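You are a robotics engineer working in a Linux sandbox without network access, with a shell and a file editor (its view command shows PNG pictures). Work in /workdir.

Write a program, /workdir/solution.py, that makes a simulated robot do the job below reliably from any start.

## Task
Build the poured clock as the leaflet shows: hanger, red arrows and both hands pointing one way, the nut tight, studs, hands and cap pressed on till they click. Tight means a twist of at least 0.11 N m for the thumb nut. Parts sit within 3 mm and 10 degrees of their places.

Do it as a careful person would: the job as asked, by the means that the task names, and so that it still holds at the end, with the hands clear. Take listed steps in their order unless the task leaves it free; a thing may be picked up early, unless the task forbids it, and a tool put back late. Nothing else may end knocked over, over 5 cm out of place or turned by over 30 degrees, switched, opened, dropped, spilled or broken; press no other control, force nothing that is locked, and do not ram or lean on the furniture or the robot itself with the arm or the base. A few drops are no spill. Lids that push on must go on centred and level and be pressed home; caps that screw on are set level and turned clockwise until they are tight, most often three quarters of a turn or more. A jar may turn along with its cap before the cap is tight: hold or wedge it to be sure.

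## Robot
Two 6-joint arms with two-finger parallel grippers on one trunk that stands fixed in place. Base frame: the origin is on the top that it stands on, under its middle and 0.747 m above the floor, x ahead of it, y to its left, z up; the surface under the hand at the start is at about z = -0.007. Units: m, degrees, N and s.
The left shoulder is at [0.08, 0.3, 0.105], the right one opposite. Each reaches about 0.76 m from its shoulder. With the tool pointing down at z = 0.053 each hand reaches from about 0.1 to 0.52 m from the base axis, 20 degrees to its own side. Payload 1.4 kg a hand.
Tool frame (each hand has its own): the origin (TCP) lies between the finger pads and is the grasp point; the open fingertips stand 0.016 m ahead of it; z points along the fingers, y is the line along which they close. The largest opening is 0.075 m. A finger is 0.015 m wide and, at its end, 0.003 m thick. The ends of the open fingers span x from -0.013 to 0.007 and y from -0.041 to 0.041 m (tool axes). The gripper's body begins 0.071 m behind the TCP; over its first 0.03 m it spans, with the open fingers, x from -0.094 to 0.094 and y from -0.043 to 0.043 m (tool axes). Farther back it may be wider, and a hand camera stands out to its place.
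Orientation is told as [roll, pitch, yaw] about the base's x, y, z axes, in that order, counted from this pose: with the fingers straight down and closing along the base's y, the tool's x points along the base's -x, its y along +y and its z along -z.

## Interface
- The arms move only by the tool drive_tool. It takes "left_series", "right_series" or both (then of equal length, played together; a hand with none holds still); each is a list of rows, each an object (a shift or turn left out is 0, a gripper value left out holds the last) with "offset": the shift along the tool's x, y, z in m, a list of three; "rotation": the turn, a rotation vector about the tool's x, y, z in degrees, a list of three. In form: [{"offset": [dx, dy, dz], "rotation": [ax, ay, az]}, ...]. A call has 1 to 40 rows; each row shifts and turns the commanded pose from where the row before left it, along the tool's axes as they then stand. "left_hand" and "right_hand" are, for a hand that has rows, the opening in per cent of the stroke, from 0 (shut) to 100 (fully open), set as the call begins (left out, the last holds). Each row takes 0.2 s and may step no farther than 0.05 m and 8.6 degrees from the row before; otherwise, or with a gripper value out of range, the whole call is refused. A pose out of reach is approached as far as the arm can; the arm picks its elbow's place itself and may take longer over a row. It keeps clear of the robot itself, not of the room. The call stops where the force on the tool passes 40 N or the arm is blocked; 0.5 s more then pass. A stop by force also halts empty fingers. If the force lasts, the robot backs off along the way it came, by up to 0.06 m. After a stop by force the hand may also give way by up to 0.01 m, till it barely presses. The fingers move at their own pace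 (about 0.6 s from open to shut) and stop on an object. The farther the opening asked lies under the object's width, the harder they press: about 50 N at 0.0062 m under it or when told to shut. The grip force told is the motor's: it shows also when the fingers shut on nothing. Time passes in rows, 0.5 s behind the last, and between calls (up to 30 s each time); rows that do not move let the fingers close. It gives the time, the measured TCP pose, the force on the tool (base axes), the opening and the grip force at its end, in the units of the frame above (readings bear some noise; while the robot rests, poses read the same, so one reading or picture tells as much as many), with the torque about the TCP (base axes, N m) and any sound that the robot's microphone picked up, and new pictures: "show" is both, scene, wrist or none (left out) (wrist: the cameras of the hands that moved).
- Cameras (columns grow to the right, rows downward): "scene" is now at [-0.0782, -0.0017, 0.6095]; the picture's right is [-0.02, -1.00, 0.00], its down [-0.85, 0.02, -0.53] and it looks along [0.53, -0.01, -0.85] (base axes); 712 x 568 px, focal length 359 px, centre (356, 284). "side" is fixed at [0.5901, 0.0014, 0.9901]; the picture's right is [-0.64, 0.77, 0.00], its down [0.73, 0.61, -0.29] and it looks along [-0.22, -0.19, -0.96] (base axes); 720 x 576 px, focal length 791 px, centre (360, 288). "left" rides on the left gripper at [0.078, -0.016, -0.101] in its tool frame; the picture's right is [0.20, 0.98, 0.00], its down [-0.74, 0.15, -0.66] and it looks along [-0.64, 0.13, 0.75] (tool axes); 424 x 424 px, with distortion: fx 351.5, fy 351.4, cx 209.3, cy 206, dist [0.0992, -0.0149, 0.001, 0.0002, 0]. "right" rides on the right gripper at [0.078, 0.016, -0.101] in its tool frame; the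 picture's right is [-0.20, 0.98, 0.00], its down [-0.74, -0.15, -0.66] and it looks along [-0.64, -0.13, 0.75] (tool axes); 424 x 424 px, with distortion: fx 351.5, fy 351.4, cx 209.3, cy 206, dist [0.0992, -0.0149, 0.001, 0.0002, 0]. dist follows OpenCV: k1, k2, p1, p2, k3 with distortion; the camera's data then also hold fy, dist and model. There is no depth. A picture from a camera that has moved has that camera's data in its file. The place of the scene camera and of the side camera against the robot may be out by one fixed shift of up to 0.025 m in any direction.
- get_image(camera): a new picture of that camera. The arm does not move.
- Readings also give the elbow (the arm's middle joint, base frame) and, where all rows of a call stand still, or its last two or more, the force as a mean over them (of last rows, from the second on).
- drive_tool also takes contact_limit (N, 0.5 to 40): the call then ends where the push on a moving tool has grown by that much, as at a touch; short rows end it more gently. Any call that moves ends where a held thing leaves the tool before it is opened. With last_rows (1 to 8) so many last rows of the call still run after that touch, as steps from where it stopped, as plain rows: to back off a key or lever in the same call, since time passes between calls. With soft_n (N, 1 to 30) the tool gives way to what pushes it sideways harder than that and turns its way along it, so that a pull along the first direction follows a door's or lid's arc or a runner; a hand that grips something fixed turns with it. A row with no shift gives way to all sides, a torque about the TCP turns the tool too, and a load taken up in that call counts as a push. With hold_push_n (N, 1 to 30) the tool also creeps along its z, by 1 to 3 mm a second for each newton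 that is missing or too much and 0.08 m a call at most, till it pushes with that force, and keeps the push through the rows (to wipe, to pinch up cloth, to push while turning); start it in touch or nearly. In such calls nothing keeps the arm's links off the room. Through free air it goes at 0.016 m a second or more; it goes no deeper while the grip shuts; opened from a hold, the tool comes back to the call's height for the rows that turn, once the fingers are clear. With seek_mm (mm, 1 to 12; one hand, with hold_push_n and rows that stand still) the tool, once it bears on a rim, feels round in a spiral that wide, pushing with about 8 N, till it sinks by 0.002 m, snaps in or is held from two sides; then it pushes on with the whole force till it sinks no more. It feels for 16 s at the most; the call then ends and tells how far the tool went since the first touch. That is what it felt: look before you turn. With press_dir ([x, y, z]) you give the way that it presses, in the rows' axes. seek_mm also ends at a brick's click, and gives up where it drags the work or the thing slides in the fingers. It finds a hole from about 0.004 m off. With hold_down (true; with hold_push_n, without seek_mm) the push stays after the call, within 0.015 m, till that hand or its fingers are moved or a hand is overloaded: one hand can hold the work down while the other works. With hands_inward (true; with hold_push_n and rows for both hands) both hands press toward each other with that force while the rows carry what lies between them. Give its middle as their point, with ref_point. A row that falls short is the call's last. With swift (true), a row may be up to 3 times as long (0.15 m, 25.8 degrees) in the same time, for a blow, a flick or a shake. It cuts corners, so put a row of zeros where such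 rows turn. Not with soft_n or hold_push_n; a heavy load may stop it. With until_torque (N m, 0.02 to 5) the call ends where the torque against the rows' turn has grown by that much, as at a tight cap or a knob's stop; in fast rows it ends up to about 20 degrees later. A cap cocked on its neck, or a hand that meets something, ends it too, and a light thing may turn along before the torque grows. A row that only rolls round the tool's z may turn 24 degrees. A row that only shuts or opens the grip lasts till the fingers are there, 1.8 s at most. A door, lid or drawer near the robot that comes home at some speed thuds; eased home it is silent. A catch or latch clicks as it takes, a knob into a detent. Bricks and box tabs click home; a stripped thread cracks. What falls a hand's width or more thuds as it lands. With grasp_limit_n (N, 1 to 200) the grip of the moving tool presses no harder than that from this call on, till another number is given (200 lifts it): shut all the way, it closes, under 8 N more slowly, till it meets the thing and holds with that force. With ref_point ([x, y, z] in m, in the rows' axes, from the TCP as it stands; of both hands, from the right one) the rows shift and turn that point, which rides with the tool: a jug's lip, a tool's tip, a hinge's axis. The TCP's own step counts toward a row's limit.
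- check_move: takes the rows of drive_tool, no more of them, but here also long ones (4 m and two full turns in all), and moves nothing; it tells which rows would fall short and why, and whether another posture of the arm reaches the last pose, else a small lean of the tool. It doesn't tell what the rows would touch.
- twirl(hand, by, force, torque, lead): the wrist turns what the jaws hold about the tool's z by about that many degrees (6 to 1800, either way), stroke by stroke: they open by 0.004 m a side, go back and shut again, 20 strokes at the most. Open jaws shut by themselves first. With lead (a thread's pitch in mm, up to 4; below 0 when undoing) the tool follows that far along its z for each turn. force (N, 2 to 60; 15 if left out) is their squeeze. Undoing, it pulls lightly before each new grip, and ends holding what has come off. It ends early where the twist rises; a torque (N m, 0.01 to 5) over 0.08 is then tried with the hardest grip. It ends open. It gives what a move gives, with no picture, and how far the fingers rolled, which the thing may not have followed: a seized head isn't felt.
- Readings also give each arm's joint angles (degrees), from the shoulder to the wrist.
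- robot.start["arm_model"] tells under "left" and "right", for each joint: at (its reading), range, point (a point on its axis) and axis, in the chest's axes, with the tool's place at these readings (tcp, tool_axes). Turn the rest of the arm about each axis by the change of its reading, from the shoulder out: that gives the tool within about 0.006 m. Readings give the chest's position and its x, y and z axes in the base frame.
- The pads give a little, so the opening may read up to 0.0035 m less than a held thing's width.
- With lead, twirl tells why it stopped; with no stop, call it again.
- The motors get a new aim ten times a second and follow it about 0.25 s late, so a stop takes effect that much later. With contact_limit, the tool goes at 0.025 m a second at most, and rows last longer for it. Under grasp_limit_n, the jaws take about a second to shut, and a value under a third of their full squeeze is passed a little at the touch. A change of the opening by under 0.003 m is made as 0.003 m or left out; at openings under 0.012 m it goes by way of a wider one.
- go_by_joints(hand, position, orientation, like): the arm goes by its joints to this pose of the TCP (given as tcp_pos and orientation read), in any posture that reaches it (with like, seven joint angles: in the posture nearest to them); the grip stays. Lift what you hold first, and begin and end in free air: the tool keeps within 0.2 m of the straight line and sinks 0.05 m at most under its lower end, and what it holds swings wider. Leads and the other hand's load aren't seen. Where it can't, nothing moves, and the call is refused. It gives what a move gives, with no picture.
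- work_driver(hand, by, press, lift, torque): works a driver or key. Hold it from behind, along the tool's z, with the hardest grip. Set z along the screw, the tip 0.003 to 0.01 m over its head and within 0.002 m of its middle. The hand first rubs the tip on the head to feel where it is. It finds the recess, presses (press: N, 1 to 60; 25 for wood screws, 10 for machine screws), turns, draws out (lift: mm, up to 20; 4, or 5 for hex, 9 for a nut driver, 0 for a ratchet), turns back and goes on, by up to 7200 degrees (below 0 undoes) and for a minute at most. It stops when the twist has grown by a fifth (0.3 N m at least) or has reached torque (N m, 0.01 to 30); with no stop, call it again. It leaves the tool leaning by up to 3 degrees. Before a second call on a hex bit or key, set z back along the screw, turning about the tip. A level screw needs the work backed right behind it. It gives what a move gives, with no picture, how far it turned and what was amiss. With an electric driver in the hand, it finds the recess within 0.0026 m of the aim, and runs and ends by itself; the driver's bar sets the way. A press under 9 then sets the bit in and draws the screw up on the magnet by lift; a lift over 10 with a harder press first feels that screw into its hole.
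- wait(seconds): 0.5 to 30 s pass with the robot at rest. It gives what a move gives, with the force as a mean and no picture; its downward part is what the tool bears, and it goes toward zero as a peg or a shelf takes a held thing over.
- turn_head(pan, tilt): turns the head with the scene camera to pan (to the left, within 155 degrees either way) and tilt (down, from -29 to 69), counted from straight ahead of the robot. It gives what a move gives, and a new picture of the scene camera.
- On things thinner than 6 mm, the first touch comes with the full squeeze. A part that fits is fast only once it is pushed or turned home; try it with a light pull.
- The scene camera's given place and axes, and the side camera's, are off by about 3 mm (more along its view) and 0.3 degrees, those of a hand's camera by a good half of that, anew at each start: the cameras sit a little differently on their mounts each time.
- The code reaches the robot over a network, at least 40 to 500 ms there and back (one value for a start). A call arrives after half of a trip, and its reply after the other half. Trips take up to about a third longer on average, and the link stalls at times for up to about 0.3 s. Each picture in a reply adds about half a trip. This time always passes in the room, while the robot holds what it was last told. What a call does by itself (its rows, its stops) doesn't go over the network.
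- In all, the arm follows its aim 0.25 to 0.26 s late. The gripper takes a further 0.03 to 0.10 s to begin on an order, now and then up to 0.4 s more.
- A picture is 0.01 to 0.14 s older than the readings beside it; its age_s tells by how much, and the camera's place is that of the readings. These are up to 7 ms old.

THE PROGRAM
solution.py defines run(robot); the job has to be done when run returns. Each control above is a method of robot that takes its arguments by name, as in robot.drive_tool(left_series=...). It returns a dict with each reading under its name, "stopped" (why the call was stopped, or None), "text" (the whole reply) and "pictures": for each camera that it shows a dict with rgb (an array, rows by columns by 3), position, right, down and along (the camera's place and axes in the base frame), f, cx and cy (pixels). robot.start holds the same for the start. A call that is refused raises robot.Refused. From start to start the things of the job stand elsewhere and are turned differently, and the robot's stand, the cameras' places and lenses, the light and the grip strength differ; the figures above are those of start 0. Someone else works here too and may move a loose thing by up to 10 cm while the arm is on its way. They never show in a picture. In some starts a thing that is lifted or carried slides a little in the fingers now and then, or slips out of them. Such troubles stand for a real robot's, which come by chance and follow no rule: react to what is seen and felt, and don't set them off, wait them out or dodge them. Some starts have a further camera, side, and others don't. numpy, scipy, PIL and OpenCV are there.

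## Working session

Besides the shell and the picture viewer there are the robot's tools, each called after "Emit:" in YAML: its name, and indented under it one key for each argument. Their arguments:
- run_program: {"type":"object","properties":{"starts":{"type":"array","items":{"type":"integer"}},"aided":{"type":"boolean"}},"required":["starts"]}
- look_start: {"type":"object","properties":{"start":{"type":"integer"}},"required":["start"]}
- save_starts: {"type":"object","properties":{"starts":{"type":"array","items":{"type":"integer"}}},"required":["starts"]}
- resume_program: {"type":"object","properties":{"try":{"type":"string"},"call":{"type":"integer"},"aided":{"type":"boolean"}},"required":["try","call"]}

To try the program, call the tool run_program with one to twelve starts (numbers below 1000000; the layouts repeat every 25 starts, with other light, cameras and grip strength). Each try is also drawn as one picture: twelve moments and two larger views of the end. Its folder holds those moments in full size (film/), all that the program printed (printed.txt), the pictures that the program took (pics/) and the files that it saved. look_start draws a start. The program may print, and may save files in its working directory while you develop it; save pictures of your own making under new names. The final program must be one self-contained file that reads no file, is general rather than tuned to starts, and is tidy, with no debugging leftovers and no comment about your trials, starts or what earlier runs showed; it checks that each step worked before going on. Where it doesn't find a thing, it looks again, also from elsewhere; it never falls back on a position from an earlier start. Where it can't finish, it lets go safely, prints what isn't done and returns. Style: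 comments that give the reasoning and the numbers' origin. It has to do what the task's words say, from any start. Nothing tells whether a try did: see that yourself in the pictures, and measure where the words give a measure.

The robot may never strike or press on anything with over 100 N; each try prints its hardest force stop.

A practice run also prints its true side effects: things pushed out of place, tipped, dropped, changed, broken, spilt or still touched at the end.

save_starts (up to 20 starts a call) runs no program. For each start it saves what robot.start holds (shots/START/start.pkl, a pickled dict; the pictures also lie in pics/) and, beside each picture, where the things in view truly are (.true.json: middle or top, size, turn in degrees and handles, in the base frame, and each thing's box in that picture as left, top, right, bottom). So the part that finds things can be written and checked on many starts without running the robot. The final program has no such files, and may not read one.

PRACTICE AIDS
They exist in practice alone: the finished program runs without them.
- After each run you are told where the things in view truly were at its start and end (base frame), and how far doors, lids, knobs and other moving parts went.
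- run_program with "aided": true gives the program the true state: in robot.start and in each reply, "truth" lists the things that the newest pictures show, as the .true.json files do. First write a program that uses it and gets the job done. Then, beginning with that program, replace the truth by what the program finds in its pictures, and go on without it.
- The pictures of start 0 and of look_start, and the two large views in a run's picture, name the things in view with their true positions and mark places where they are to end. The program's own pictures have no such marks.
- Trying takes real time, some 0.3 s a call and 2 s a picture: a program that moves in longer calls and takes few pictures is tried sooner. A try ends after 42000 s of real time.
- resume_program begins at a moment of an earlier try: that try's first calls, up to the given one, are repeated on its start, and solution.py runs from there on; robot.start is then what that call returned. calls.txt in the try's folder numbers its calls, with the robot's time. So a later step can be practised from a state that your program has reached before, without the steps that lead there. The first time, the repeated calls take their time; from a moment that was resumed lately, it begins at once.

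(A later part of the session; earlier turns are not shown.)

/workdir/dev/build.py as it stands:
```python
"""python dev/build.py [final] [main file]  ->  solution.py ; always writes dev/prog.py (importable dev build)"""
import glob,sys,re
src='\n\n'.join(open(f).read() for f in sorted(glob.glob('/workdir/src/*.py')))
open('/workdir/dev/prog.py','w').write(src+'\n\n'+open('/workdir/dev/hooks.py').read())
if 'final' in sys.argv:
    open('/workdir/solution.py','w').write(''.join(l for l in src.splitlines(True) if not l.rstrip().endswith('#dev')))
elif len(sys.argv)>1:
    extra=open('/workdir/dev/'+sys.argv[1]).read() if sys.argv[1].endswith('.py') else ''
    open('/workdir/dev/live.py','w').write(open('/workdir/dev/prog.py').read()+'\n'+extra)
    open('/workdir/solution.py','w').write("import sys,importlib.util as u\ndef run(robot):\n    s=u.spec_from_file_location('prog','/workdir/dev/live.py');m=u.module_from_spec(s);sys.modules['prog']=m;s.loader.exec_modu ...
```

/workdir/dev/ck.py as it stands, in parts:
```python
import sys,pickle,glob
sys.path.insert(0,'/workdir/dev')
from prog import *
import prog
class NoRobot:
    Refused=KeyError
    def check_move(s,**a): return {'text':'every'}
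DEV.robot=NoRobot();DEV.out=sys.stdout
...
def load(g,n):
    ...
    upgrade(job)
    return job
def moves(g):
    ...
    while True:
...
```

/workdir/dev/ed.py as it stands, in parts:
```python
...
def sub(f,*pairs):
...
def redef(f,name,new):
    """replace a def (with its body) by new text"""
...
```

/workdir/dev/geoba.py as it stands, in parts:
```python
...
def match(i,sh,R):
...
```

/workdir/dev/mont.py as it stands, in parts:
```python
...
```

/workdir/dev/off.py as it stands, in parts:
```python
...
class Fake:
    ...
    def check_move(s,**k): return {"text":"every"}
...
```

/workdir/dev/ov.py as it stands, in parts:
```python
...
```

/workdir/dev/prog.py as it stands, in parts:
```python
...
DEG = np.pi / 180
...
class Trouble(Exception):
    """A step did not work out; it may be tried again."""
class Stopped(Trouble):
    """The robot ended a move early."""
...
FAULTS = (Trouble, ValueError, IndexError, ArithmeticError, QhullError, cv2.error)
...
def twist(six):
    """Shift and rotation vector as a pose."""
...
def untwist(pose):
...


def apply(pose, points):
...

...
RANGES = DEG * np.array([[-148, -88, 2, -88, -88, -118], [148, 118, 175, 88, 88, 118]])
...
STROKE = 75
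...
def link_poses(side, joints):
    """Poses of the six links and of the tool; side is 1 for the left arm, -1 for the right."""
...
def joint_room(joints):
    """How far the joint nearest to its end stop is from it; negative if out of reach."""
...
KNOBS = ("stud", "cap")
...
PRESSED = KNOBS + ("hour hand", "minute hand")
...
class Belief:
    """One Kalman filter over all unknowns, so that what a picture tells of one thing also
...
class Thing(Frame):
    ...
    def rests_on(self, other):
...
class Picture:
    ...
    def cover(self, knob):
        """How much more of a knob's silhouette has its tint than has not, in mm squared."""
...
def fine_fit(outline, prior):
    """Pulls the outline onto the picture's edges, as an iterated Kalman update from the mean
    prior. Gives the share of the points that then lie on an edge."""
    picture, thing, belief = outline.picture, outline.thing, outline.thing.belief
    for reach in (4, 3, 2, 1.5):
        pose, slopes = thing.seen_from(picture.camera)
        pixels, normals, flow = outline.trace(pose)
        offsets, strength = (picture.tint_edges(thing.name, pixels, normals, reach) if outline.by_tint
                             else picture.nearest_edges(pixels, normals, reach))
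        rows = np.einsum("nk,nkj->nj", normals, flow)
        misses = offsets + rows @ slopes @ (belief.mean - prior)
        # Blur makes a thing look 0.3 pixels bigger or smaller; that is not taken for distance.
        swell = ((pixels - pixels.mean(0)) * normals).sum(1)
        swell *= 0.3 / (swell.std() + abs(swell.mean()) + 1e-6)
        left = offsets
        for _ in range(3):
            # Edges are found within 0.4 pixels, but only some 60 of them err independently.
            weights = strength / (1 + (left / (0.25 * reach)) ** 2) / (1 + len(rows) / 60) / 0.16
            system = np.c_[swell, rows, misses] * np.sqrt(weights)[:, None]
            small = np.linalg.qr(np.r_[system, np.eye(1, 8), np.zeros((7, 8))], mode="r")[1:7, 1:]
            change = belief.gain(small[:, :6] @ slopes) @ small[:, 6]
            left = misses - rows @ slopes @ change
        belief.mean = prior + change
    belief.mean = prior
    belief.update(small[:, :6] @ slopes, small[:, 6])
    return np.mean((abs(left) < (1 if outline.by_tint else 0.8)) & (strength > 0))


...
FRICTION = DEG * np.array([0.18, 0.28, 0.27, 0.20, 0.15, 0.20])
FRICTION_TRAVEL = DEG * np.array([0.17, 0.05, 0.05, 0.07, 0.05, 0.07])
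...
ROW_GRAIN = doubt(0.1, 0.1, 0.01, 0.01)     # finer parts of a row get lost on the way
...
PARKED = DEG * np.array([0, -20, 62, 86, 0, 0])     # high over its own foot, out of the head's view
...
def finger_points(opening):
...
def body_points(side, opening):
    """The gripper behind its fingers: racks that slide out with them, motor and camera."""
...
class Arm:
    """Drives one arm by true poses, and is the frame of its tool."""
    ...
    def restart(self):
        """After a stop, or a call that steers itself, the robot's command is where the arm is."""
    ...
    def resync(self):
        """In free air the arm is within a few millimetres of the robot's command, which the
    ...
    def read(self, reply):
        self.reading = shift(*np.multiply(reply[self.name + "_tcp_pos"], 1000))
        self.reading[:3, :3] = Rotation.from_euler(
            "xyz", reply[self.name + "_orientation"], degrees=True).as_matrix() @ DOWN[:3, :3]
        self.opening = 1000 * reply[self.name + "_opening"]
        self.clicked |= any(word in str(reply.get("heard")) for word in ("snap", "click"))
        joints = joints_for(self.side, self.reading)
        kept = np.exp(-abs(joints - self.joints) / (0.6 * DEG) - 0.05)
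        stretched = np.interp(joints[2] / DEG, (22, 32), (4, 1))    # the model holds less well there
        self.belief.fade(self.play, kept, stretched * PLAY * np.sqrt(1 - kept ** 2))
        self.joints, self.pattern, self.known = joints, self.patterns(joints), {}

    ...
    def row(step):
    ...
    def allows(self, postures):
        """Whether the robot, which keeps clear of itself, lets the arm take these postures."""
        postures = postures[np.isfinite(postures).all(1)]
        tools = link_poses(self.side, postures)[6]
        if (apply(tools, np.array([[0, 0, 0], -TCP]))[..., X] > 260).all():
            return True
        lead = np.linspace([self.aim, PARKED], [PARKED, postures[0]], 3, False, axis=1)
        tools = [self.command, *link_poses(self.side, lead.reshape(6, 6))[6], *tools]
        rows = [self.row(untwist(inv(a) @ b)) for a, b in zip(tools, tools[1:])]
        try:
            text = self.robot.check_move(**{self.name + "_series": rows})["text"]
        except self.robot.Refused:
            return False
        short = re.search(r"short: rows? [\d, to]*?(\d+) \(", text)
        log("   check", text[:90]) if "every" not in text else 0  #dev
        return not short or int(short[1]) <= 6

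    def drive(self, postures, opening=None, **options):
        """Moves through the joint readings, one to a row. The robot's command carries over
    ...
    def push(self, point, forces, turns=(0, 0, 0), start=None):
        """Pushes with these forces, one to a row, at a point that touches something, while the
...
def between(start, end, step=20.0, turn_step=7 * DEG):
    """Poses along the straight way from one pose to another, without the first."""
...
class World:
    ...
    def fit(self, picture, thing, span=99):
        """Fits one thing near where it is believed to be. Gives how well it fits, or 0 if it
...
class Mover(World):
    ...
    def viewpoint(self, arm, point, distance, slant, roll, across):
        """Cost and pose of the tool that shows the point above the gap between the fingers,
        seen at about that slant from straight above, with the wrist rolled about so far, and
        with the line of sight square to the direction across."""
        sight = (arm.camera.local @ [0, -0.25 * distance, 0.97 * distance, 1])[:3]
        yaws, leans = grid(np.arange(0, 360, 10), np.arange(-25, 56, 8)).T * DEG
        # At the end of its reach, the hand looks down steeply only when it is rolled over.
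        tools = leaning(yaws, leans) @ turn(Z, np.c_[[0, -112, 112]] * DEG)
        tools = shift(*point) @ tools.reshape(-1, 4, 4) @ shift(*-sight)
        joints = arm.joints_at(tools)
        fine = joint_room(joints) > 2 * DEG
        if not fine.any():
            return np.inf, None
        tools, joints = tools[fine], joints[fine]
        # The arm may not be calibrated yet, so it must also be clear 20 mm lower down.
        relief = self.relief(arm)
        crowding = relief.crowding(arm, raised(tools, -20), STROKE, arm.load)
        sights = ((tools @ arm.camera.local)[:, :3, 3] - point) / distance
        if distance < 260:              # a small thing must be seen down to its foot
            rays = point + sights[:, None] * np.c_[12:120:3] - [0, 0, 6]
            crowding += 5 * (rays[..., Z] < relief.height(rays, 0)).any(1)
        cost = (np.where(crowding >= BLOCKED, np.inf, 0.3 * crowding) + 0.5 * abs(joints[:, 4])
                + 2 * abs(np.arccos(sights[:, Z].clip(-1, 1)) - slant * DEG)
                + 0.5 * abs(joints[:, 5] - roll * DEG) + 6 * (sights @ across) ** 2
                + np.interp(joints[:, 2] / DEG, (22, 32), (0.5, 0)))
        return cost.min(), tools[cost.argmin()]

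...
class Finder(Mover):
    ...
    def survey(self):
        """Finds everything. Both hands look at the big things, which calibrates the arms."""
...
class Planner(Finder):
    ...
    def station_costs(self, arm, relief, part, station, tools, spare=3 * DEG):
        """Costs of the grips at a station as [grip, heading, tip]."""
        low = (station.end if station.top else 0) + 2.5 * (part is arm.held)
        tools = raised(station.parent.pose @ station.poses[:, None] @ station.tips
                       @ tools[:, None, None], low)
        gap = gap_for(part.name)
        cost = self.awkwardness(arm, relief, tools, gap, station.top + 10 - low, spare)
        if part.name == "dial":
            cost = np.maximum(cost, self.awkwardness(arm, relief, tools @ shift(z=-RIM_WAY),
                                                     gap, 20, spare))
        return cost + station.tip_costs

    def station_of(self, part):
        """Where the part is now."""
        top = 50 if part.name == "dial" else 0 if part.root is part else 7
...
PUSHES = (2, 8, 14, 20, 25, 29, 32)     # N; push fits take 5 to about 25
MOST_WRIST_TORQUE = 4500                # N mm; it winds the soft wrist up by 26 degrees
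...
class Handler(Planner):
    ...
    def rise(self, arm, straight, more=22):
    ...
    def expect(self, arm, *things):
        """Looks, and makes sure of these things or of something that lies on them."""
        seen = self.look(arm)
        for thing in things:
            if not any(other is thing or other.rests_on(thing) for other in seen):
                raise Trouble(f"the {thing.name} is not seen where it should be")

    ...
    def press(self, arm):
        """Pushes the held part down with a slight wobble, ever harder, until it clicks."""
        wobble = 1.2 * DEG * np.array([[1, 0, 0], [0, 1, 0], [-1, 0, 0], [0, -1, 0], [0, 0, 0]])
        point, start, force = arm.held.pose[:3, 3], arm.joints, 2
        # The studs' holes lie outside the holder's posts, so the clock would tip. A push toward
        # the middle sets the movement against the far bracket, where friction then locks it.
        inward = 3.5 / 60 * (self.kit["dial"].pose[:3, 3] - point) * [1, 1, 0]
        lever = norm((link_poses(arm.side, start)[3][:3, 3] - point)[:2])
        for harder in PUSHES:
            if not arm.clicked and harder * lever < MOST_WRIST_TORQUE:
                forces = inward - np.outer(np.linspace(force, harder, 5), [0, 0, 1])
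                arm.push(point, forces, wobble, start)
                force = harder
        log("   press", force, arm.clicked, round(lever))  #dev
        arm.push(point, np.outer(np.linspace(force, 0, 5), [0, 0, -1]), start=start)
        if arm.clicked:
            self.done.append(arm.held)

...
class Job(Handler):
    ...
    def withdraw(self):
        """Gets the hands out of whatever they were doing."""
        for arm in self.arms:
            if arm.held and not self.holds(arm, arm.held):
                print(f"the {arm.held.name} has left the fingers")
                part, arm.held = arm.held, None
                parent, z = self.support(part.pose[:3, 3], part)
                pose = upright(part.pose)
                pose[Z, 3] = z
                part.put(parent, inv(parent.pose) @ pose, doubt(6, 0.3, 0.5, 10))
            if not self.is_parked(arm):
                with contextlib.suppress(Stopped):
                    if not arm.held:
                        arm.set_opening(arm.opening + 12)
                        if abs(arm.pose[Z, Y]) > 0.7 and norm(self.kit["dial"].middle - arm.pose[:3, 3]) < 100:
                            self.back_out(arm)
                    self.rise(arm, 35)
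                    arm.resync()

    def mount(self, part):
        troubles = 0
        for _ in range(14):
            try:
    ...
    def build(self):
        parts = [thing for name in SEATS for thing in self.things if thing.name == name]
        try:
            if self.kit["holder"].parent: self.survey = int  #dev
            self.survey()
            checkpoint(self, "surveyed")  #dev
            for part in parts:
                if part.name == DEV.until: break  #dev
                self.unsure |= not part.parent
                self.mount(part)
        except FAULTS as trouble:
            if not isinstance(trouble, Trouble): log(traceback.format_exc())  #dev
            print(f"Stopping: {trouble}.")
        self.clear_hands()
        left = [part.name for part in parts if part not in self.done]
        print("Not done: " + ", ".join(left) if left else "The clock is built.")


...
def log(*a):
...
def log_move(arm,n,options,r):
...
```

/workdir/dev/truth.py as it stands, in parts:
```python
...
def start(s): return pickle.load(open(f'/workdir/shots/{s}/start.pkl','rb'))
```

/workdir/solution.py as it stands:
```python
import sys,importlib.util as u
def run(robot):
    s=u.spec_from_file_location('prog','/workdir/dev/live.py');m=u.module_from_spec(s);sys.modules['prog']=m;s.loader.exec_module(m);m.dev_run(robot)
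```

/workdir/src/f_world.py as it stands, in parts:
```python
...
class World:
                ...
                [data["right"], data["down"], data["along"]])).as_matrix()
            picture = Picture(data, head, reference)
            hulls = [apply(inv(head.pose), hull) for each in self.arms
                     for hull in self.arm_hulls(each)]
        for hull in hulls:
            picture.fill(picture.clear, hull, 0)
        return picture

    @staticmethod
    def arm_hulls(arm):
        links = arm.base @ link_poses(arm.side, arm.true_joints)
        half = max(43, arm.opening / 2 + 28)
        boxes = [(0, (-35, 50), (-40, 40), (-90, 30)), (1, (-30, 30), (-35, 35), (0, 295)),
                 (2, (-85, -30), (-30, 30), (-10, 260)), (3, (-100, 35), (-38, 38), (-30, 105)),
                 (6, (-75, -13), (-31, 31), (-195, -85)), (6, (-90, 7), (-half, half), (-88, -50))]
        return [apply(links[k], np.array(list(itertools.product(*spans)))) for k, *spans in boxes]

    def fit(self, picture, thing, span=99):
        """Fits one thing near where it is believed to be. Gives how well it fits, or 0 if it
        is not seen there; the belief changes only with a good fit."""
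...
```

```bash
cd /workdir/dev; ./E <<'X'
from ck import *
for s in (20,3):
    st=pickle.load(open(f'/workdir/shots/{s}/start.pkl','rb'))
    print(s,{k:v for k,v in st['arm_model']['left'].items() if k in('range','at')})
for r in sorted(glob.glob('/workdir/runs/0[45]*')):
    try: M=moves(r.split('/')[-1])
    except Exception: continue
    if len(M)<200 and 'start20' not in r: continue
    print(r[-11:],[(float(round(max(m['q'][3] for m in M.values() if m['side']==s)/DEG,1)) if any(m['side']==s for m in M.values()) else 0) for s in (1,-1)],end='; ')
X
grep -c "joint 4 at" ../runs/0[345]*/log.txt | grep -v ":0"
```

```text
20 {'at': [11.18, 3.73, 0.0, 102.1, 74.31, 89.65, 11.19], 'range': [[-148.0, 173.0], [-88.0, 118.0], [0.0, 0.0], [2.0, 175.0], [-88.0, 88.0], [2.0, 178.0], [-118.0, 118.0]]}
3 {'at': [11.19, 4.05, 0.0, 95.99, 81.37, 89.77, 11.2], 'range': [[-148.0, 173.0], [-88.0, 118.0], [0.0, 0.0], [2.0, 175.0], [-88.0, 88.0], [2.0, 178.0], [-118.0, 118.0]]}
041_start19 [87.6, 86.5]; 041_start22 [86.3, 87.3]; /043_start1 [86.3, 86.5]; 043_start13 [87.4, 86.6]; 043_start18 [86.3, 86.6]; 043_start22 [86.6, 86.2]; /047_start4 [86.1, 87.4]; /047_start7 [87.2, 86.5]; /048_start0 [87.7, 86.2]; 048_start10 [86.2, 86.3]; 048_start11 [86.2, 86.1]; 048_start14 [86.3, 86.4]; 048_start15 [86.3, 86.5]; 048_start20 [86.8, 86.0]; /049_start0 [86.3, 87.5]; 049_start11 [86.0, 85.8]; 049_start15 [86.5, 87.7]; 049_start19 [87.5, 86.5]; 049_start20 [86.6, 87.6]; /049_start5 [86.9, 86.8]; 055_start20 [0, 86.7]; 056_start20 [0, 87.2]; 058_start20 [86.8, 85.9]; 058_start21 [86.7, 86.1]; 058_start23 [86.1, 87.6]; 058_start24 [86.6, 86.4]; /058_start3 [86.4, 87.6]; /058_start4 [85.7, 86.5]; /058_start5 [86.9, 87.5]; ../runs/048_start0/log.txt:12
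../runs/048_start20/log.txt:1
../runs/049_start19/log.txt:39
../runs/049_start20/log.txt:34
../runs/054_start15/log.txt:13
../runs/058_start20/log.txt:7
../runs/058_start3/log.txt:4
../runs/058_start5/log.txt:2
```

```bash
cd /workdir/dev; cat > p_j4.py <<'X'
def dev_run(robot):
    b=Belief();st=robot.start
    a=Arm(robot,b,'left');print((a.joints/DEG).round(1),st.get('left_joint angles'))
    def chk(q,n=1):
        tools=[a.command,*link_poses(1,np.linspace(a.aim,q,n+1)[1:])[6]]
        return robot.check_move(left_series=[a.row(untwist(inv(x)@y)) for x,y in zip(tools,tools[1:])])['text'][:330]
    for d in (0,2,4): print(d,chk(a.aim+np.array([0,0,0,d,0,0])*DEG))
    print('park',chk(PARKED,16))
    print('park75',chk(PARKED-np.array([0,0,0,11,0,0])*DEG,16))
    r=robot.drive_tool(left_series=[{"offset":[0,0,0]}]*2);print(r['left_joint angles'],r['left_wrist_torque'])
    q=a.aim+np.array([0,0,0,-7,0,0])*DEG
    r=robot.drive_tool(left_series=[a.row(untwist(inv(a.command)@link_poses(1,q)[6])),{"offset":[0,0,0]}]);print(r['left_joint angles'],r['left_wrist_torque'])
X
python build.py p_j4.py
```

```text
(no output)
```

Emit:
resume_program:
  try: "058_start20"
  call: 19
  aided: true

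```text
start 20: the program ran to its end; ended at 29 s after 7 calls; force stops 0; side effects: none; picture: runs/059_start20/film.png
truly, at the start (base frame, m): clock holder middle [0.496, -0.216, 0.015], turned -40.0 degrees; clock movement middle [0.148, -0.194, 0.027], turned 162.0 degrees; steel hanger middle [0.615, -0.357, 0.017], turned -44.0 degrees; rubber washer middle [0.518, -0.457, 0.018], turned -134.0 degrees; poured dial middle [0.3, -0.035, 0.036], turned -72.0 degrees; steel washer middle [0.554, -0.492, 0.018], turned -134.0 degrees; thumb nut middle [0.59, -0.527, 0.021], turned -134.0 degrees; hour stud middle [0.66, -0.251, 0.006], turned -15.0 degrees; hour stud middle [0.361, -0.185, 0.006], turned -158.0 degrees; hour stud middle [0.731, -0.499, 0.006], turned -61.0 degrees; hour stud middle [0.647, -0.299, 0.006], turned 136.0 degrees; hour hand middle [0.674, -0.39, 0.02], turned 136.0 degrees; minute hand middle [0.7, -0.435, 0.02], turned 136.0 degrees; red cap middle [0.293, -0.258, 0.005], turned 109.0 degrees; wooden puck middle [0.3, -0.035, 0.016], turned -112.0 degrees; leaflet middle [0.578, 0.024, 0.131], turned -43.0 degrees
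truly, at the end (base frame, m): clock holder middle [0.496, -0.216, 0.015], turned -40.0 degrees; clock movement middle [0.148, -0.194, 0.027], turned 162.0 degrees; steel hanger middle [0.615, -0.357, 0.017], turned -44.0 degrees; rubber washer middle [0.518, -0.457, 0.018], turned -134.0 degrees; poured dial middle [0.3, -0.035, 0.036], turned -72.0 degrees; steel washer middle [0.554, -0.492, 0.018], turned -134.0 degrees; thumb nut middle [0.59, -0.527, 0.021], turned -134.0 degrees; hour stud middle [0.66, -0.251, 0.006], turned -15.0 degrees; hour stud middle [0.361, -0.185, 0.006], turned -158.0 degrees; hour stud middle [0.731, -0.499, 0.006], turned -61.0 degrees; hour stud middle [0.647, -0.299, 0.006], turned 136.0 degrees; hour hand middle [0.674, -0.39, 0.02], turned 136.0 degrees; minute hand middle [0.7, -0.435, 0.02], turned 136.0 degrees; red cap middle [0.293, -0.258, 0.005], turned 109.0 degrees; wooden puck middle [0.3, -0.035, 0.016], turned -112.0 degrees; leaflet middle [0.578, 0.024, 0.131], turned -43.0 degrees
[-73.1  48.   33.4  83.7  16.8   0. ] [73.0, 48.0, 0.0, 33.4, 83.7, 73.1, -0.1]
0 every row is in reach
2 every row is in reach
4 every row is in reach
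park left hand would fall short: row 6, 12 (row 6: joint 4 at its end (1 is at the shoulder); short by 0.022 m and 3.0 degrees; no clear posture reaches the last pose from here; it does with the tool turned by [7.0, -11.0, 8.0] degrees about the base axes)
park75 every row is in reach
[73.0, 48.0, 0.0, 33.4, 83.7, 73.1, -0.1] [-0.17, -0.07, 0.0]
[73.2, 48.8, 0.0, 32.6, 79.7, 73.2, 0.0] [0.08, -0.02, 0.06]
```

```bash
cd /workdir/dev; ./E <<'X'
from ck import *
for r in ('049_start20','049_start19','048_start0','054_start15','058_start3'):
    M=moves(r);n=max(int(f.split('/')[-1][:-4]) for f in glob.glob(f'/workdir/runs/{r}/ck/*'));j=load(r,n)
    for a in j.arms:
        print(r,a.name,(j.belief.mean[a.terms[0]]/DEG).round(1),[(m['n'],float((m['q'][3]/DEG).round(1))) for m in M.values() if m['side']==a.side and m['aim'][3]>83*DEG][:9])
X
```

```text
049_start20 left [ 0.6 -0.4  0.1  4.3 -0.3 -1.7] [(2, 86.6), (14, 82.9), (20, 86.2), (84, 85.3), (106, 85.7), (110, 85.4), (112, 86.0), (134, 86.2), (177, 85.6)]
049_start20 right [ 0.7 -0.7 -0.  -2.6  0.3  2.9] [(5, 85.8), (26, 84.5), (57, 86.5), (71, 85.6), (129, 85.8), (141, 85.6), (165, 86.5), (221, 85.9), (388, 86.3)]
049_start19 left [-0.2 -0.3 -0.3 -0.9  0.1 -3.1] [(2, 85.9), (16, 83.9), (22, 86.0), (61, 85.8), (87, 85.9), (120, 86.3), (218, 85.9), (225, 85.8), (227, 86.7)]
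049_start19 right [-0.3 -0.2 -0.6 -1.4  0.7 -1.5] [(5, 86.5), (50, 85.4), (82, 86.2), (161, 85.7), (468, 86.3), (770, 86.1)]
048_start0 left [-0.7 -0.6  0.6 -5.3 -3.8 -6.1] [(2, 86.2), (14, 85.5), (20, 85.8), (192, 86.5), (617, 85.5), (621, 86.0), (725, 85.9), (731, 85.2), (733, 85.4)]
048_start0 right [-0.5 -0.2  0.1  0.9 -0.  -0.3] [(5, 86.2), (138, 85.6), (615, 86.1), (723, 85.1)]
054_start15 left [ 0.5 -0.1  0.3 -1.4  0.7  2.5] [(663, 85.9), (667, 85.8), (686, 85.4), (693, 85.8), (698, 85.7), (782, 85.5)]
054_start15 right [-1.2 -0.3 -0.1 -1.6 -3.1  3. ] [(595, 85.8), (606, 85.8), (614, 84.0), (618, 85.8), (620, 85.7), (627, 85.8), (684, 85.6), (700, 85.5), (702, 85.8)]
058_start3 left [-0.5 -0.3  0.4 -4.2 -0.6 -1.3] [(2, 85.8), (31, 86.4), (227, 83.9)]
058_start3 right [-1.6  0.2  0.2 -3.2 -4.9  2.2] [(5, 85.5), (38, 85.1), (44, 86.0), (63, 85.6), (68, 85.7), (70, 84.6), (73, 84.5), (78, 85.2), (174, 85.5)]
```

```bash
cd /workdir/dev; cat > p_j4.py <<'X'
def dev_run(robot):
    b=Belief();st=robot.start
    a=Arm(robot,b,'left')
    M=[];f=open('/workdir/runs/058_start20/moves.pkl','rb')
    while not M or M[-1]['n']!=19: M.append(pickle.load(f))
    a.aim=M[-1]['aim'];a.command=link_poses(1,M[-1]['cmd'])[6];a.slack=M[-1]['slack']
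    def chk(qs):
        tools=[a.command,*link_poses(1,np.array(qs)*DEG)[6]]
        return robot.check_move(left_series=[a.row(untwist(inv(x)@y)) for x,y in zip(tools,tools[1:])])['text'][:170]
    def go(q):
        try: a.drive([np.array(q)*DEG]*3)
        except Trouble as t: print(t)
        print(q,(a.joints/DEG).round(1))
    go([-73,40,40,70,17,0]);go([-60,30,50,70,10,0])
    for q4 in (83,85,87):
        print(q4,chk(np.r_[np.linspace([-60,30,50,70,10,0],[-73,45,34,q4,17,0],6),np.linspace([-73,45,34,q4,17,0],[0,-20,62,q4,0,0],17)]))
    for q4 in (80,83,85,87): go([-60,30,42,q4,10,0])
    for q4 in (80,83,85,87): go([-20,30,42,q4,0,0])
X
python build.py p_j4.py
```

```text
(no output)
```

Emit:
resume_program:
  try: "058_start20"
  call: 19
  aided: true

```text
start 20: the program crashed; ended at 28 s after 1 calls; force stops 0; side effects: none; picture: runs/060_start20/film.png
truly, at the start (base frame, m): clock holder middle [0.496, -0.216, 0.015], turned -40.0 degrees; clock movement middle [0.148, -0.194, 0.027], turned 162.0 degrees; steel hanger middle [0.615, -0.357, 0.017], turned -44.0 degrees; rubber washer middle [0.518, -0.457, 0.018], turned -134.0 degrees; poured dial middle [0.3, -0.035, 0.036], turned -72.0 degrees; steel washer middle [0.554, -0.492, 0.018], turned -134.0 degrees; thumb nut middle [0.59, -0.527, 0.021], turned -134.0 degrees; hour stud middle [0.66, -0.251, 0.006], turned -15.0 degrees; hour stud middle [0.361, -0.185, 0.006], turned -158.0 degrees; hour stud middle [0.731, -0.499, 0.006], turned -61.0 degrees; hour stud middle [0.647, -0.299, 0.006], turned 136.0 degrees; hour hand middle [0.674, -0.39, 0.02], turned 136.0 degrees; minute hand middle [0.7, -0.435, 0.02], turned 136.0 degrees; red cap middle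 [0.293, -0.258, 0.005], turned 109.0 degrees; wooden puck middle [0.3, -0.035, 0.016], turned -112.0 degrees; leaflet middle [0.578, 0.024, 0.131], turned -43.0 degrees
truly, at the end (base frame, m): clock holder middle [0.496, -0.216, 0.015], turned -40.0 degrees; clock movement middle [0.148, -0.194, 0.027], turned 162.0 degrees; steel hanger middle [0.615, -0.357, 0.017], turned -44.0 degrees; rubber washer middle [0.518, -0.457, 0.018], turned -134.0 degrees; poured dial middle [0.3, -0.035, 0.036], turned -72.0 degrees; steel washer middle [0.554, -0.492, 0.018], turned -134.0 degrees; thumb nut middle [0.59, -0.527, 0.021], turned -134.0 degrees; hour stud middle [0.361, -0.185, 0.006], turned -158.0 degrees; hour stud middle [0.647, -0.299, 0.006], turned 136.0 degrees; hour hand middle [0.674, -0.39, 0.02], turned 136.0 degrees; minute hand middle [0.7, -0.435, 0.02], turned 136.0 degrees; red cap middle [0.293, -0.258, 0.005], turned 109.0 degrees; wooden puck middle [0.3, -0.035, 0.016], turned -112.0 degrees
Traceback (most recent call last):
  File "solution.py", line 3, in run
    s=u.spec_from_file_location('prog','/workdir/dev/live.py');m=u.module_from_spec(s);sys.modules['prog']=m;s.loader.exec_module(m);m.dev_run(robot)
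                                                                                                                                     ~~~~~~~~~^^^^^^^
  File "/workdir/dev/live.py", line 2627, in dev_run
    go([-73,40,40,70,17,0]);go([-60,30,50,70,10,0])
    ~~^^^^^^^^^^^^^^^^^^^^^
  File "/workdir/dev/live.py", line 2624, in go
    try: a.drive([np.array(q)*DEG]*3)
         ~~~~~~~^^^^^^^^^^^^^^^^^^^^^
  File "/workdir/dev/live.py", line 1037, in drive
    log_move(self, len(rows), options, reply)  #dev
    ~~~~~~~~^^^^^^^^^^^^^^^^^^^^^^^^^^^^^^^^^
  File "/workdir/dev/live.py", line 2569, in log_move
    log(f"  c{DEV.robot.n} {arm.name[0]} {n}r at",arm.pose[:3,3].round(1),'lag',(arm.command[:3,3]-arm.reading[:3,3]).round(1),'F',np.array(r[arm.name+'_ft_force']).round(0),f'op {arm.opening:.1f}',o or '',r['stopped'] or '',extras(r) or '')
              ^^^^^^^^^^^
AttributeError: 'NoneType' object has no attribute 'n'
```

```bash
cd /workdir/dev; sed -i 's/    b=Belief();st=robot.start/    DEV.robot=robot=Proxy(robot);b=Belief();st=robot.start/' p_j4.py; python build.py p_j4.py
```

```text
(no output)
```

Emit:
resume_program:
  try: "058_start20"
  call: 19
  aided: true

```text
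start 20: the program ran to its end; ended at 41 s after 13 calls; force stops 0; side effects: clock leaflet is still touched; picture: runs/061_start20/film.png
truly, at the start (base frame, m): clock holder middle [0.496, -0.216, 0.015], turned -40.0 degrees; clock movement middle [0.148, -0.194, 0.027], turned 162.0 degrees; steel hanger middle [0.615, -0.357, 0.017], turned -44.0 degrees; rubber washer middle [0.518, -0.457, 0.018], turned -134.0 degrees; poured dial middle [0.3, -0.035, 0.036], turned -72.0 degrees; steel washer middle [0.554, -0.492, 0.018], turned -134.0 degrees; thumb nut middle [0.59, -0.527, 0.021], turned -134.0 degrees; hour stud middle [0.66, -0.251, 0.006], turned -15.0 degrees; hour stud middle [0.361, -0.185, 0.006], turned -158.0 degrees; hour stud middle [0.731, -0.499, 0.006], turned -61.0 degrees; hour stud middle [0.647, -0.299, 0.006], turned 136.0 degrees; hour hand middle [0.674, -0.39, 0.02], turned 136.0 degrees; minute hand middle [0.7, -0.435, 0.02], turned 136.0 degrees; red cap middle [0.293, -0.258, 0.005], turned 109.0 degrees; wooden puck middle [0.3, -0.035, 0.016], turned -112.0 degrees; leaflet middle [0.578, 0.024, 0.131], turned -43.0 degrees
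truly, at the end (base frame, m): clock holder middle [0.496, -0.216, 0.015], turned -40.0 degrees; clock movement middle [0.148, -0.194, 0.027], turned 162.0 degrees; steel hanger middle [0.615, -0.357, 0.017], turned -44.0 degrees; rubber washer middle [0.518, -0.457, 0.018], turned -134.0 degrees; poured dial middle [0.3, -0.035, 0.036], turned -72.0 degrees; steel washer middle [0.554, -0.492, 0.018], turned -134.0 degrees; thumb nut middle [0.59, -0.527, 0.021], turned -134.0 degrees; hour stud middle [0.361, -0.185, 0.006], turned -158.0 degrees; hour stud middle [0.647, -0.299, 0.006], turned 136.0 degrees; hour hand middle [0.674, -0.39, 0.02], turned 136.0 degrees; minute hand middle [0.7, -0.435, 0.02], turned 136.0 degrees; red cap middle [0.293, -0.258, 0.005], turned 109.0 degrees; leaflet middle [0.584, 0.042, 0.131], turned -48.0 degrees; wooden puck middle [0.3, -0.035, 0.016], turned -112.0 degrees
[-73, 40, 40, 70, 17, 0] [-72.9  40.9  38.9  70.9  17.    0.4]
[-60, 30, 50, 70, 10, 0] [-60.1  30.1  50.3  69.6   9.7   0.1]
83 every row is in reach
85 every row is in reach
87 every row is in reach
[-60, 30, 42, 80, 10, 0] [-60.1  29.8  41.8  79.9   9.7  -0.1]
[-60, 30, 42, 83, 10, 0] [-60.2  29.9  41.6  82.8   9.8  -0.2]
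[-60, 30, 42, 85, 10, 0] [-59.9  30.   41.2  83.9  10.1  -0. ]
[-60, 30, 42, 87, 10, 0] [-60.   29.8  41.4  83.8   9.9  -0. ]
[-20, 30, 42, 80, 0, 0] [-20.7  29.8  41.1  80.1   0.7  -0. ]
[-20, 30, 42, 83, 0, 0] [-20.5  29.8  41.1  82.5   0.3   0. ]
[-20, 30, 42, 85, 0, 0] [-20.3  29.2  42.1  82.6   0.6  -0.1]
[-20, 30, 42, 87, 0, 0] [-20.2  29.8  40.9  82.8   0.7  -0.1]
```

```bash
cd /workdir/dev; ./G 058_start3 'trouble call 448' 'held stud' cpmt stu,boa | cut -c1-170 | tail -42; ./E ov.py 058_start3 "[157,158,159,160]" 4 0.42
```

```text
p157:stud(49 .92 m1.9) boar(23 1.00 m1.5) miss [-2.1 -0.4 -5.6]
c464 r 2r at [684.4 -193.7 24.9] lag [-2 1.1 -3.9] F [0 -0 2] op 23.3
p158:stud(49 .80 m0.3) stud(48 .94 m1)* boar(24 1.00 m0.1) miss [-3.8 0.0 -2.1]
c466 r 2r at [679.4 -194.7 18.5] lag [0.9 2.7 5.9] F [8 2 1] op 23.3
p159:stud(50 .76 m0.8) stud(50 .82 m0.6) boar(25 .88 m4.8) miss [4.0 1.2 3.5]
c468 r 2r at [684.3 -196 23.2] lag [-1.1 3.5 -1.9] F [-9 -2 -1] op 23.3
p160:stud(51 .76 m2) stud(50 .78 m0.9) boar(24 1.00 m2.3) miss [-0.4 0.1 -1.1]
c470 r 3r at [685.1 -193.1 22.8] lag [-1.8 1.6 -0.4] F [1 0 -0] op 0 {'grasp_limit_n': 200, 'right_hand': 0}
TROUBLE the fingers did not close on the stud
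== trouble call 470 real 1060s
c471 r 3r at [684.7 -194 22.7] lag [-1.4 2 -0.2] F [-1 1 -0] op 12 
c472 r 11r at [672.3 -197.8 83.8] lag [-0.2 1.8 3] F [-2 -0 -1] op 12
c473 r 14r at [273.2 -219.5 149.7] lag [-5.1 0.1 -0.7] F [1 1 1] op 75 
p161:boar(290 .98 m5.1) stud!(21 .10 m1.3) stud(18 .89 m0.5)
c475 r 14r at [658.1 -195.9 46.5] lag [3.1 -0.6 -0.7] F [-3 -1 -2] op 75 
p162:boar(32 .97 m1.3)
c477 r 19r at [633.3 -216.2 93.3] lag [0.4 -0.7 -0.7] F [-2 0 -1] op 75 
p163:boar(98 .87 m1.4)
c479 r 20r at [636.6 -207.2 50.7] lag [1.6 1.1 -3] F [-0 -0 0] op 75 
p164:boar(34 .88 m1) stud!(43 .65 m2) stud(39 .87 m0.7) stud(39 .85 m2.3) stud!(37 .49 m4.2) stud!(46 .57 m2.2) stud!(45 .60 m1.3) stud(38 .79 m3.4) stud(36 .81 m1.3) stu
c481 r 5r at [665.7 -208.4 32.2] lag [0.7 0.7 0.8] F [-3 -0 -1] op 75 
p165:boar(26 .96 m1.7) stud!(41 .59 m2.5) stud!(39 .64 m3.3) stud!(39 .62 m1.9) stud!(41 .51 m3) stud!(52 .50 m2.5) stud!(46 .50 m1.8) stud!(41 .53 m3) stud!(40 .62 m1.5)
stud [658 -203 6] yaw -25 tilt 180 | est [667.1 -202 5.3] yaw 23.1 tilt 180
plan stud right lean 132 way 3 tip 0 cost 13.8 pick 1.8 20 stations
c483 r 11r at [657.9 -197.5 41.3] lag [0.5 1.9 6.1] F [2 0 0] op 31.3 
p166:boar(52 .94 m1.8) stud(51 .96 m2.3)
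c485 r 3r at [658.5 -196.1 29] lag [-1.3 0.9 -0.1] F [8 3 1] op 23.3 
p167:stud(48 .92 m1.9) stud(48 .92 m0.3) boar(46 .96 m3)
c487 r 3r at [657.2 -196.7 15.7] lag [-0.8 1.1 -3.2] F [1 1 1] op 23.3
p168:boar(61 .87 m1.4) stud(48 .81 m2.3) stud(49 .84 m0.5) miss [0.6 0.5 -1.7]
c489 r 2r at [658.6 -196.8 17.3] lag [-1 0.8 -3.3] F [-2 -1 -1] op 23.3
p169:boar(57 .89 m1.2) stud(48 .85 m1.7) stud(53 .79 m0.4) miss [-1.2 -0.1 -2.4]
c491 r 2r at [657.9 -196.9 13.6] lag [-1.5 0.3 -1.3] F [2 1 2] op 23.3
p170:boar(58 .88 m0.9) stud(49 .80 m1.4) stud(49 .86 m0.4) miss [-0.0 0.0 1.5]
c493 r 2r at [657.4 -197.6 14.9] lag [-0.3 1.1 0.4] F [-1 -1 -1] op 23.3
p171:boar(60 .83 m1.2) stud(49 .86 m3) stud(50 .84 m0.5) miss [0.4 0.4 0.9]
c495 r 3r at [657.1 -197.9 14] lag [-0 -0 2.5] F [1 -0 -0] op 10.9 {'grasp_limit_n': 200, 'right_hand': 0}
c496 r 5r at [657.5 -198.4 38.8] lag [0.3 -0.7 5.7] F [-1 -0 -1] op 10.9
p172:boar(47 .87 m1.5) stud(34 .74 m1.1) stud(30 .83 m0.6)
in hand [-0.04 -0.31 -1.13 -0.01 -0.26 0.03]
stud [659 -203 29] yaw -25 tilt 180 | est [665.4 -201.1 28.7] yaw 4.8 tilt 179.9
== held stud call 497 real 1096s
```

View /workdir/v/a.png

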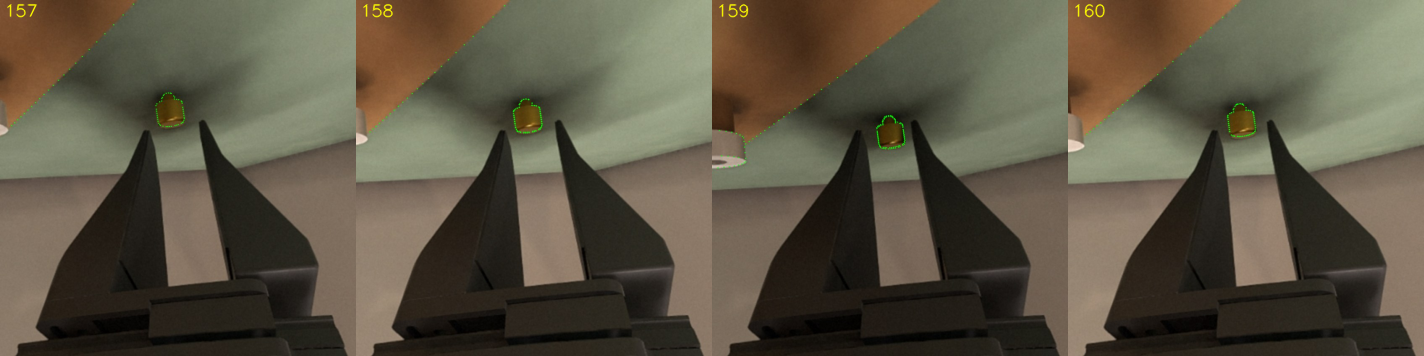

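```bash
cd /workdir/dev; cat > te.py <<'X'
import sys,re,glob,numpy as np
np.set_printoptions(precision=1,suppress=True,linewidth=200)
for r in sorted(sum((glob.glob('/workdir/runs/'+g) for g in sys.argv[1:]),[])):
    E=[];P=[]
    for l in open(r+'/log.txt'):
        m=re.match(r'\s+TRUE (stud|cap|thumb nut|steel washer|rubber washer) \[(.*?)\].*est \[(.*?)\]',l)
        if m:
            t,e=(np.array(x.split(),float) for x in m.groups()[1:])
            if np.linalg.norm(t-e)<25: E.append(e-t);P.append(t)
    if len(E)<10: continue
    E=np.array(E);P=np.array(P);med=np.median(E,0);d=np.linalg.norm(E-med,axis=1)
    print(r[-11:],len(E),'gauge',med,'rms',np.sqrt(((E-med)**2).mean(0)),' '.join(f'{P[k].astype(int)}{E[k]-med}' for k in np.argsort(-d)[:2]))
X
python te.py '058*' '048*' '049*'
```

```text
/048_start0 31 gauge [ 5.9 -2.2 -0.2] rms [1.  2.1 1.5] [ 638 -319    0][ 0.  -4.3  2.7] [361   3  25][ 3.5 -1.   2.6]
048_start10 33 gauge [-6.3 -1.1  1.4] rms [0.8 0.6 0.5] [ 530 -179   28][-2.   0.2 -0.9] [ 592 -172   28][-1.6 -0.6 -0.9]
048_start11 32 gauge [13.4 -2.6 -1.9] rms [1.3 1.1 1. ] [ 482 -260    1][ 5.2 -3.3 -3.2] [ 252 -191    1][ 2.4 -1.6 -1.2]
048_start14 32 gauge [-2.3 -2.5  0.1] rms [1.1 1.1 1.5] [419  49  27][-1.5  1.4 -5.2] [466 -31   0][-3.2  2.4  1.9]
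048_start15 25 gauge [ 4.2  0.5 -1.3] rms [1.1 0.9 0.5] [ 752 -439   41][-0.4  2.9 -0.8] [ 343 -205    5][ 2.7 -0.7 -1.1]
/049_start0 33 gauge [7.6 1.  0. ] rms [0.8 1.1 0.9] [ 638 -319    0][-0.4 -3.8  0.4] [ 555 -325    8][-1.5 -2.4  1.7]
049_start11 31 gauge [15.1 -3.6 -2. ] rms [1.2 1.2 0.5] [ 439 -340    1][-3.1  3.3 -1.2] [383 159  33][-2.  -3.9 -0.2]
049_start15 24 gauge [ 3.7  1.6 -2.5] rms [0.4 0.6 0.3] [ 667 -493    5][ 0.7 -2.   0. ] [ 752 -440    5][-0.5 -1.5  0. ]
049_start19 30 gauge [ 5.4 -5.  -1. ] rms [1.1 1.1 0.6] [119 356   3][-3.5  4.6  0.8] [ 482 -227   31][-2.2 -1.4 -2. ]
049_start20 28 gauge [0.7 4.5 0.1] rms [1.3 1.  0.4] [ 647 -299    6][-1.5  4.3 -1.2] [ 590 -526   54][3.7 0.1 0.6]
/049_start5 36 gauge [1.  0.2 0.7] rms [0.8 0.8 0.8] [162  56  -2][-1.8  1.5 -0.4] [162  56  -2][-1.8  0.6  1.3]
058_start21 32 gauge [ 4.8  2.4 -1.3] rms [0.9 0.6 0.4] [269 150  38][-2.   1.5 -0.2] [ 499 -172   30][1.8 0.  0. ]
058_start23 32 gauge [ 1.4 -0.8  0.6] rms [0.7 0.5 0.5] [214  99  45][ 1.5 -0.9 -0.7] [ 182 -407    2][-0.7  1.4  0.5]
058_start24 33 gauge [ 0.4 -3.2  1. ] rms [0.8 0.6 0.4] [463  79   2][ 1.2  1.5 -0.7] [209 260   1][-1.6 -0.5  0.4]
/058_start3 36 gauge [ 6.8  2.  -0.4] rms [0.7 0.9 0.7] [ 658 -203    6][ 2.3 -1.  -0.3] [ 481 -434   32][-0.2 -1.5 -1.7]
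/058_start4 38 gauge [-1.6 -0.4 -0.2] rms [0.8 0.7 0.4] [ 742 -338   28][-3.2  3.1  0.8] [ 504 -141   37][-2.  -0.2 -0.2]
/058_start5 30 gauge [-1.4  0.2  1.1] rms [0.6 0.7 0.5] [354  45  23][0.4 2.  0.6] [ 235 -165   46][ 1.2  1.2 -1.1]
```

```bash
cd /workdir/dev; ./E <<'X'
from ck import *
for q in ([0,-20,62,86,0,0],[0,-22,72,78,0,0],[0,-24,70,78,0,0],[0,-26,72,78,0,0]):
    L=link_poses(1,np.array(q)*DEG);P=np.r_[apply(L[6],np.r_[finger_points(75),body_points(1,75)])];print(q,L[2][:3,3].round(),L[3][:3,3].round(),L[6][:3,3].round(),P.min(0).round(),P.max(0).round())
X
grep -h -o "{'[a-z]* hand out of reach.*" ../runs/0[345]*/log.txt | sed 's/[0-9.]\+/N/g' | sort | uniq -c | sort -rn | cut -c1-260 | head
```

```text
[0, -20, 62, 86, 0, 0] [-10. 300. 353.] [109. 300. 575.] [271. 300. 393.] [115. 234. 373.] [290. 366. 572.]
[0, -22, 72, 78, 0, 0] [-19. 300. 350.] [130. 300. 553.] [292. 300. 371.] [137. 234. 351.] [311. 366. 550.]
[0, -24, 70, 78, 0, 0] [-27. 300. 346.] [107. 300. 560.] [282. 300. 389.] [126. 234. 360.] [296. 366. 560.]
[0, -26, 72, 78, 0, 0] [-36. 300. 342.] [ 99. 300. 556.] [273. 300. 385.] [118. 234. 356.] [288. 366. 556.]
      5 {'right hand out of reach, approached as far as the arm can': 'row N (row N: the arm would meet the other arm; short by N m and N degrees)'}
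      4 {'left hand out of reach, approached as far as the arm can': 'row N (row N: joint N at its end (N is at the shoulder); short by N m and N degrees)'}
      2 {'right hand out of reach, approached as far as the arm can': "row N (row N: the arm would meet the robot's body; short by N m and N degrees)"}
      1 {'right hand out of reach, approached as far as the arm can': 'row N (row N: joint N at its end (N is at the shoulder); short by N m and N degrees)', 'stops so far': N}
      1 {'left hand out of reach, approached as far as the arm can': "row N (row N: the arm would meet the robot's body; short by N m and N degrees)"}
```

```bash
cd /workdir/dev; ./E <<'X'
from ed import *
redef('e_arm','drive','''    def drive(self, postures, opening=None, skips=2, **options):
        """Moves through the joint readings, one to a row. The robot's command carries over
        from call to call, so it is kept here too."""
        if not np.isfinite(postures).all():
            raise Trouble(f"a pose is out of the {self.name} arm's reach")
        if opening is not None:
            options[self.name + "_hand"] = float(np.clip(100 * opening / STROKE, 0, 100))
        tools = link_poses(self.side, np.array([self.aim, *postures]))[6]
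        postures = np.concatenate([
            np.linspace(start, end, 1 + len(between(*ends, 42, 7.8 * DEG)))[1:]
            for start, end, *ends in zip([self.aim, *postures], postures, tools, tools[1:])])
        aims, commands, steps = [self.aim, *np.clip(postures[:40], *RANGES)], [self.command], []
        for last, aim in zip(aims, aims[1:]):
            self.slack = np.clip(self.slack + (aim - last) / FRICTION_TRAVEL, -1, 1)
            command = link_poses(self.side, np.clip(aim + FRICTION * self.slack, *RANGES))[6]
            steps.append(ROW_GRAIN * np.round(untwist(inv(commands[-1]) @ command) / ROW_GRAIN))
            commands.append(commands[-1] @ twist(steps[-1]))
        try:
            reply = self.robot.drive_tool(**self.series(steps), **options)
        except self.robot.Refused as refusal:
            raise Trouble(f"the robot refused a move: {refusal}") from refusal
        self.aim, self.command, count = aims[-1], commands[-1], len(steps)
        self.read(reply)
        log_move(self, count, options, reply)  #dev
        if reply["stopped"]:
            self.restart()
            raise Stopped(f"the {self.name} arm stopped: {reply['stopped']}")
        if short := re.search(r"row (\\d+): ([^;]*); short by (\\S+) m and (\\S+) deg", reply["text"]):
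            # The call ended part way through that row. A degree counts like 4 mm.
            count, step = int(short[1]), steps[int(short[1]) - 1]
            missing = min(1, (1000 * float(short[3]) + 4 * float(short[4]))
                          / (norm(step[:3]) + 4 * norm(step[3:]) / DEG + 1e-9))
            self.aim = aims[count] + missing * (aims[count - 1] - aims[count])
            self.command = commands[count - 1] @ twist((1 - missing) * step)
            if abs(self.aim - postures[-1]).max() < 2.5 * DEG:
                return
            if not skips or count == len(postures):
                raise Stopped(f"the {self.name} arm fell short: {short[2]}")
        if count < len(postures):
            self.drive(postures[count:], None, skips - bool(short), **options)
''')
sub('e_arm','''    @staticmethod
    def row(step):
        return {"offset": (step[:3] / 1000).tolist(), "rotation": (step[3:] / DEG).tolist()}
''','''    def series(self, steps):
        return {self.name + "_series": [{"offset": (step[:3] / 1000).tolist(),
                                         "rotation": (step[3:] / DEG).tolist()} for step in steps]}
''',
"rows = [self.row(untwist(inv(a) @ b)) for a, b in zip(tools, tools[1:])]","steps = [untwist(inv(a) @ b) for a, b in zip(tools, tools[1:])]",
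'self.robot.check_move(**{self.name + "_series": rows})','self.robot.check_move(**self.series(steps))',
"[0, -20, 62, 86, 0, 0]","[0, -26, 72, 78, 0, 0]",
"(22, 32), (4, 1)","(22, 32), (3, 1)")
sub('g_motion',"fine = joint_room(joints) > 2 * DEG","fine = joint_room(joints) > 4 * DEG",
"+ np.interp(joints[:, 2] / DEG, (22, 32), (0.5, 0)))","+ np.interp(joints[:, 2] / DEG, (22, 32), (0.5, 0))\n                + np.interp(joint_room(joints) / DEG, (4, 9), (0.5, 0)))")
sub('j_handling','''            if not any(other is thing or other.rests_on(thing) for other in seen):
''','''            # On wood, a knob's outline may be too faint to fit.
            if not (any(other is thing or other.rests_on(thing) for other in seen)
                    or thing.name in KNOBS and thing.parent in seen and self.last.cover(thing) > 30):
''',
'''        for harder in PUSHES:
            if not arm.clicked and harder * lever < MOST_WRIST_TORQUE:
                forces = inward - np.outer(np.linspace(force, harder, 5), [0, 0, 1])
                arm.push(point, forces, wobble, start)
                force = harder
''','''        with contextlib.suppress(Stopped):
            for harder in PUSHES:
                if not arm.clicked and harder * lever < MOST_WRIST_TORQUE:
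                    forces = inward - np.outer(np.linspace(force, harder, 5), [0, 0, 1])
                    arm.push(point, forces, wobble, start)
                    force = harder
''',
'''        arm.push(point, np.outer(np.linspace(force, 0, 5), [0, 0, -1]), start=start)
''','''        arm.drive(np.linspace(arm.aim, start, 5)[1:])
''')
sub('i_planning','''                                                     gap, 20, spare))
''','''                                                     gap, 20, spare))
        if station.is_seat and part.name in PRESSED:
            # To press, the soft wrist is aimed far inward, where the camera would meet the arm's foot.
            cost += np.interp(norm((tools @ arm.camera.local)[..., :2, 3] - arm.axis, axis=-1), (120, 190), (4, 0))
''')
sub('k_job','''                    self.rise(arm, 35)
                    arm.resync()
''','''                    self.rise(arm, 35)
                    arm.resync()
                if joint_room(arm.aim) < 6 * DEG:       # near its end a joint can hold the arm fast
                    arm.drive([np.clip(arm.aim, RANGES[0] + 10 * DEG, RANGES[1] - 10 * DEG)] * 3)
                    arm.resync()
''',
'''            self.survey()
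            checkpoint''','''            for _ in range(3):
                try:
                    self.survey()
                    break
                except FAULTS as trouble:
                    print(trouble)
                    log("TROUBLE", traceback.format_exc())  #dev
                    self.withdraw()
            checkpoint''')
X
python build.py run; grep -h -o "{'[a-z]* hand out of reach.*" ../runs/*/log.txt | sed 's/[0-9.]\+/N/g' | sort | uniq -c | sort -rn | cut -c1-200 | head -12; grep -l "out of reach" ../runs/*/printed.txt | head -3
```

```text
      5 {'right hand out of reach, approached as far as the arm can': 'row N (row N: the arm would meet the other arm; short by N m and N degrees)'}
      4 {'left hand out of reach, approached as far as the arm can': 'row N (row N: joint N at its end (N is at the shoulder); short by N m and N degrees)'}
      3 {'right hand out of reach, approached as far as the arm can': "row N (row N: the arm would meet the robot's body; short by N m and N degrees)"}
      1 {'right hand out of reach, approached as far as the arm can': 'row N (row N: joint N at its end (N is at the shoulder); short by N m and N degrees)', 'stops so far': N}
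      1 {'right hand out of reach, approached as far as the arm can': "row N (row N: the arm would meet the robot's body; short by N m and N degrees)", 'the right forearm leant on something, up to N N
      1 {'left hand out of reach, approached as far as the arm can': "row N (row N: the arm would meet the robot's body; short by N m and N degrees)"}
../runs/041_start1/printed.txt
../runs/047_start11/printed.txt
../runs/049_start19/printed.txt
```

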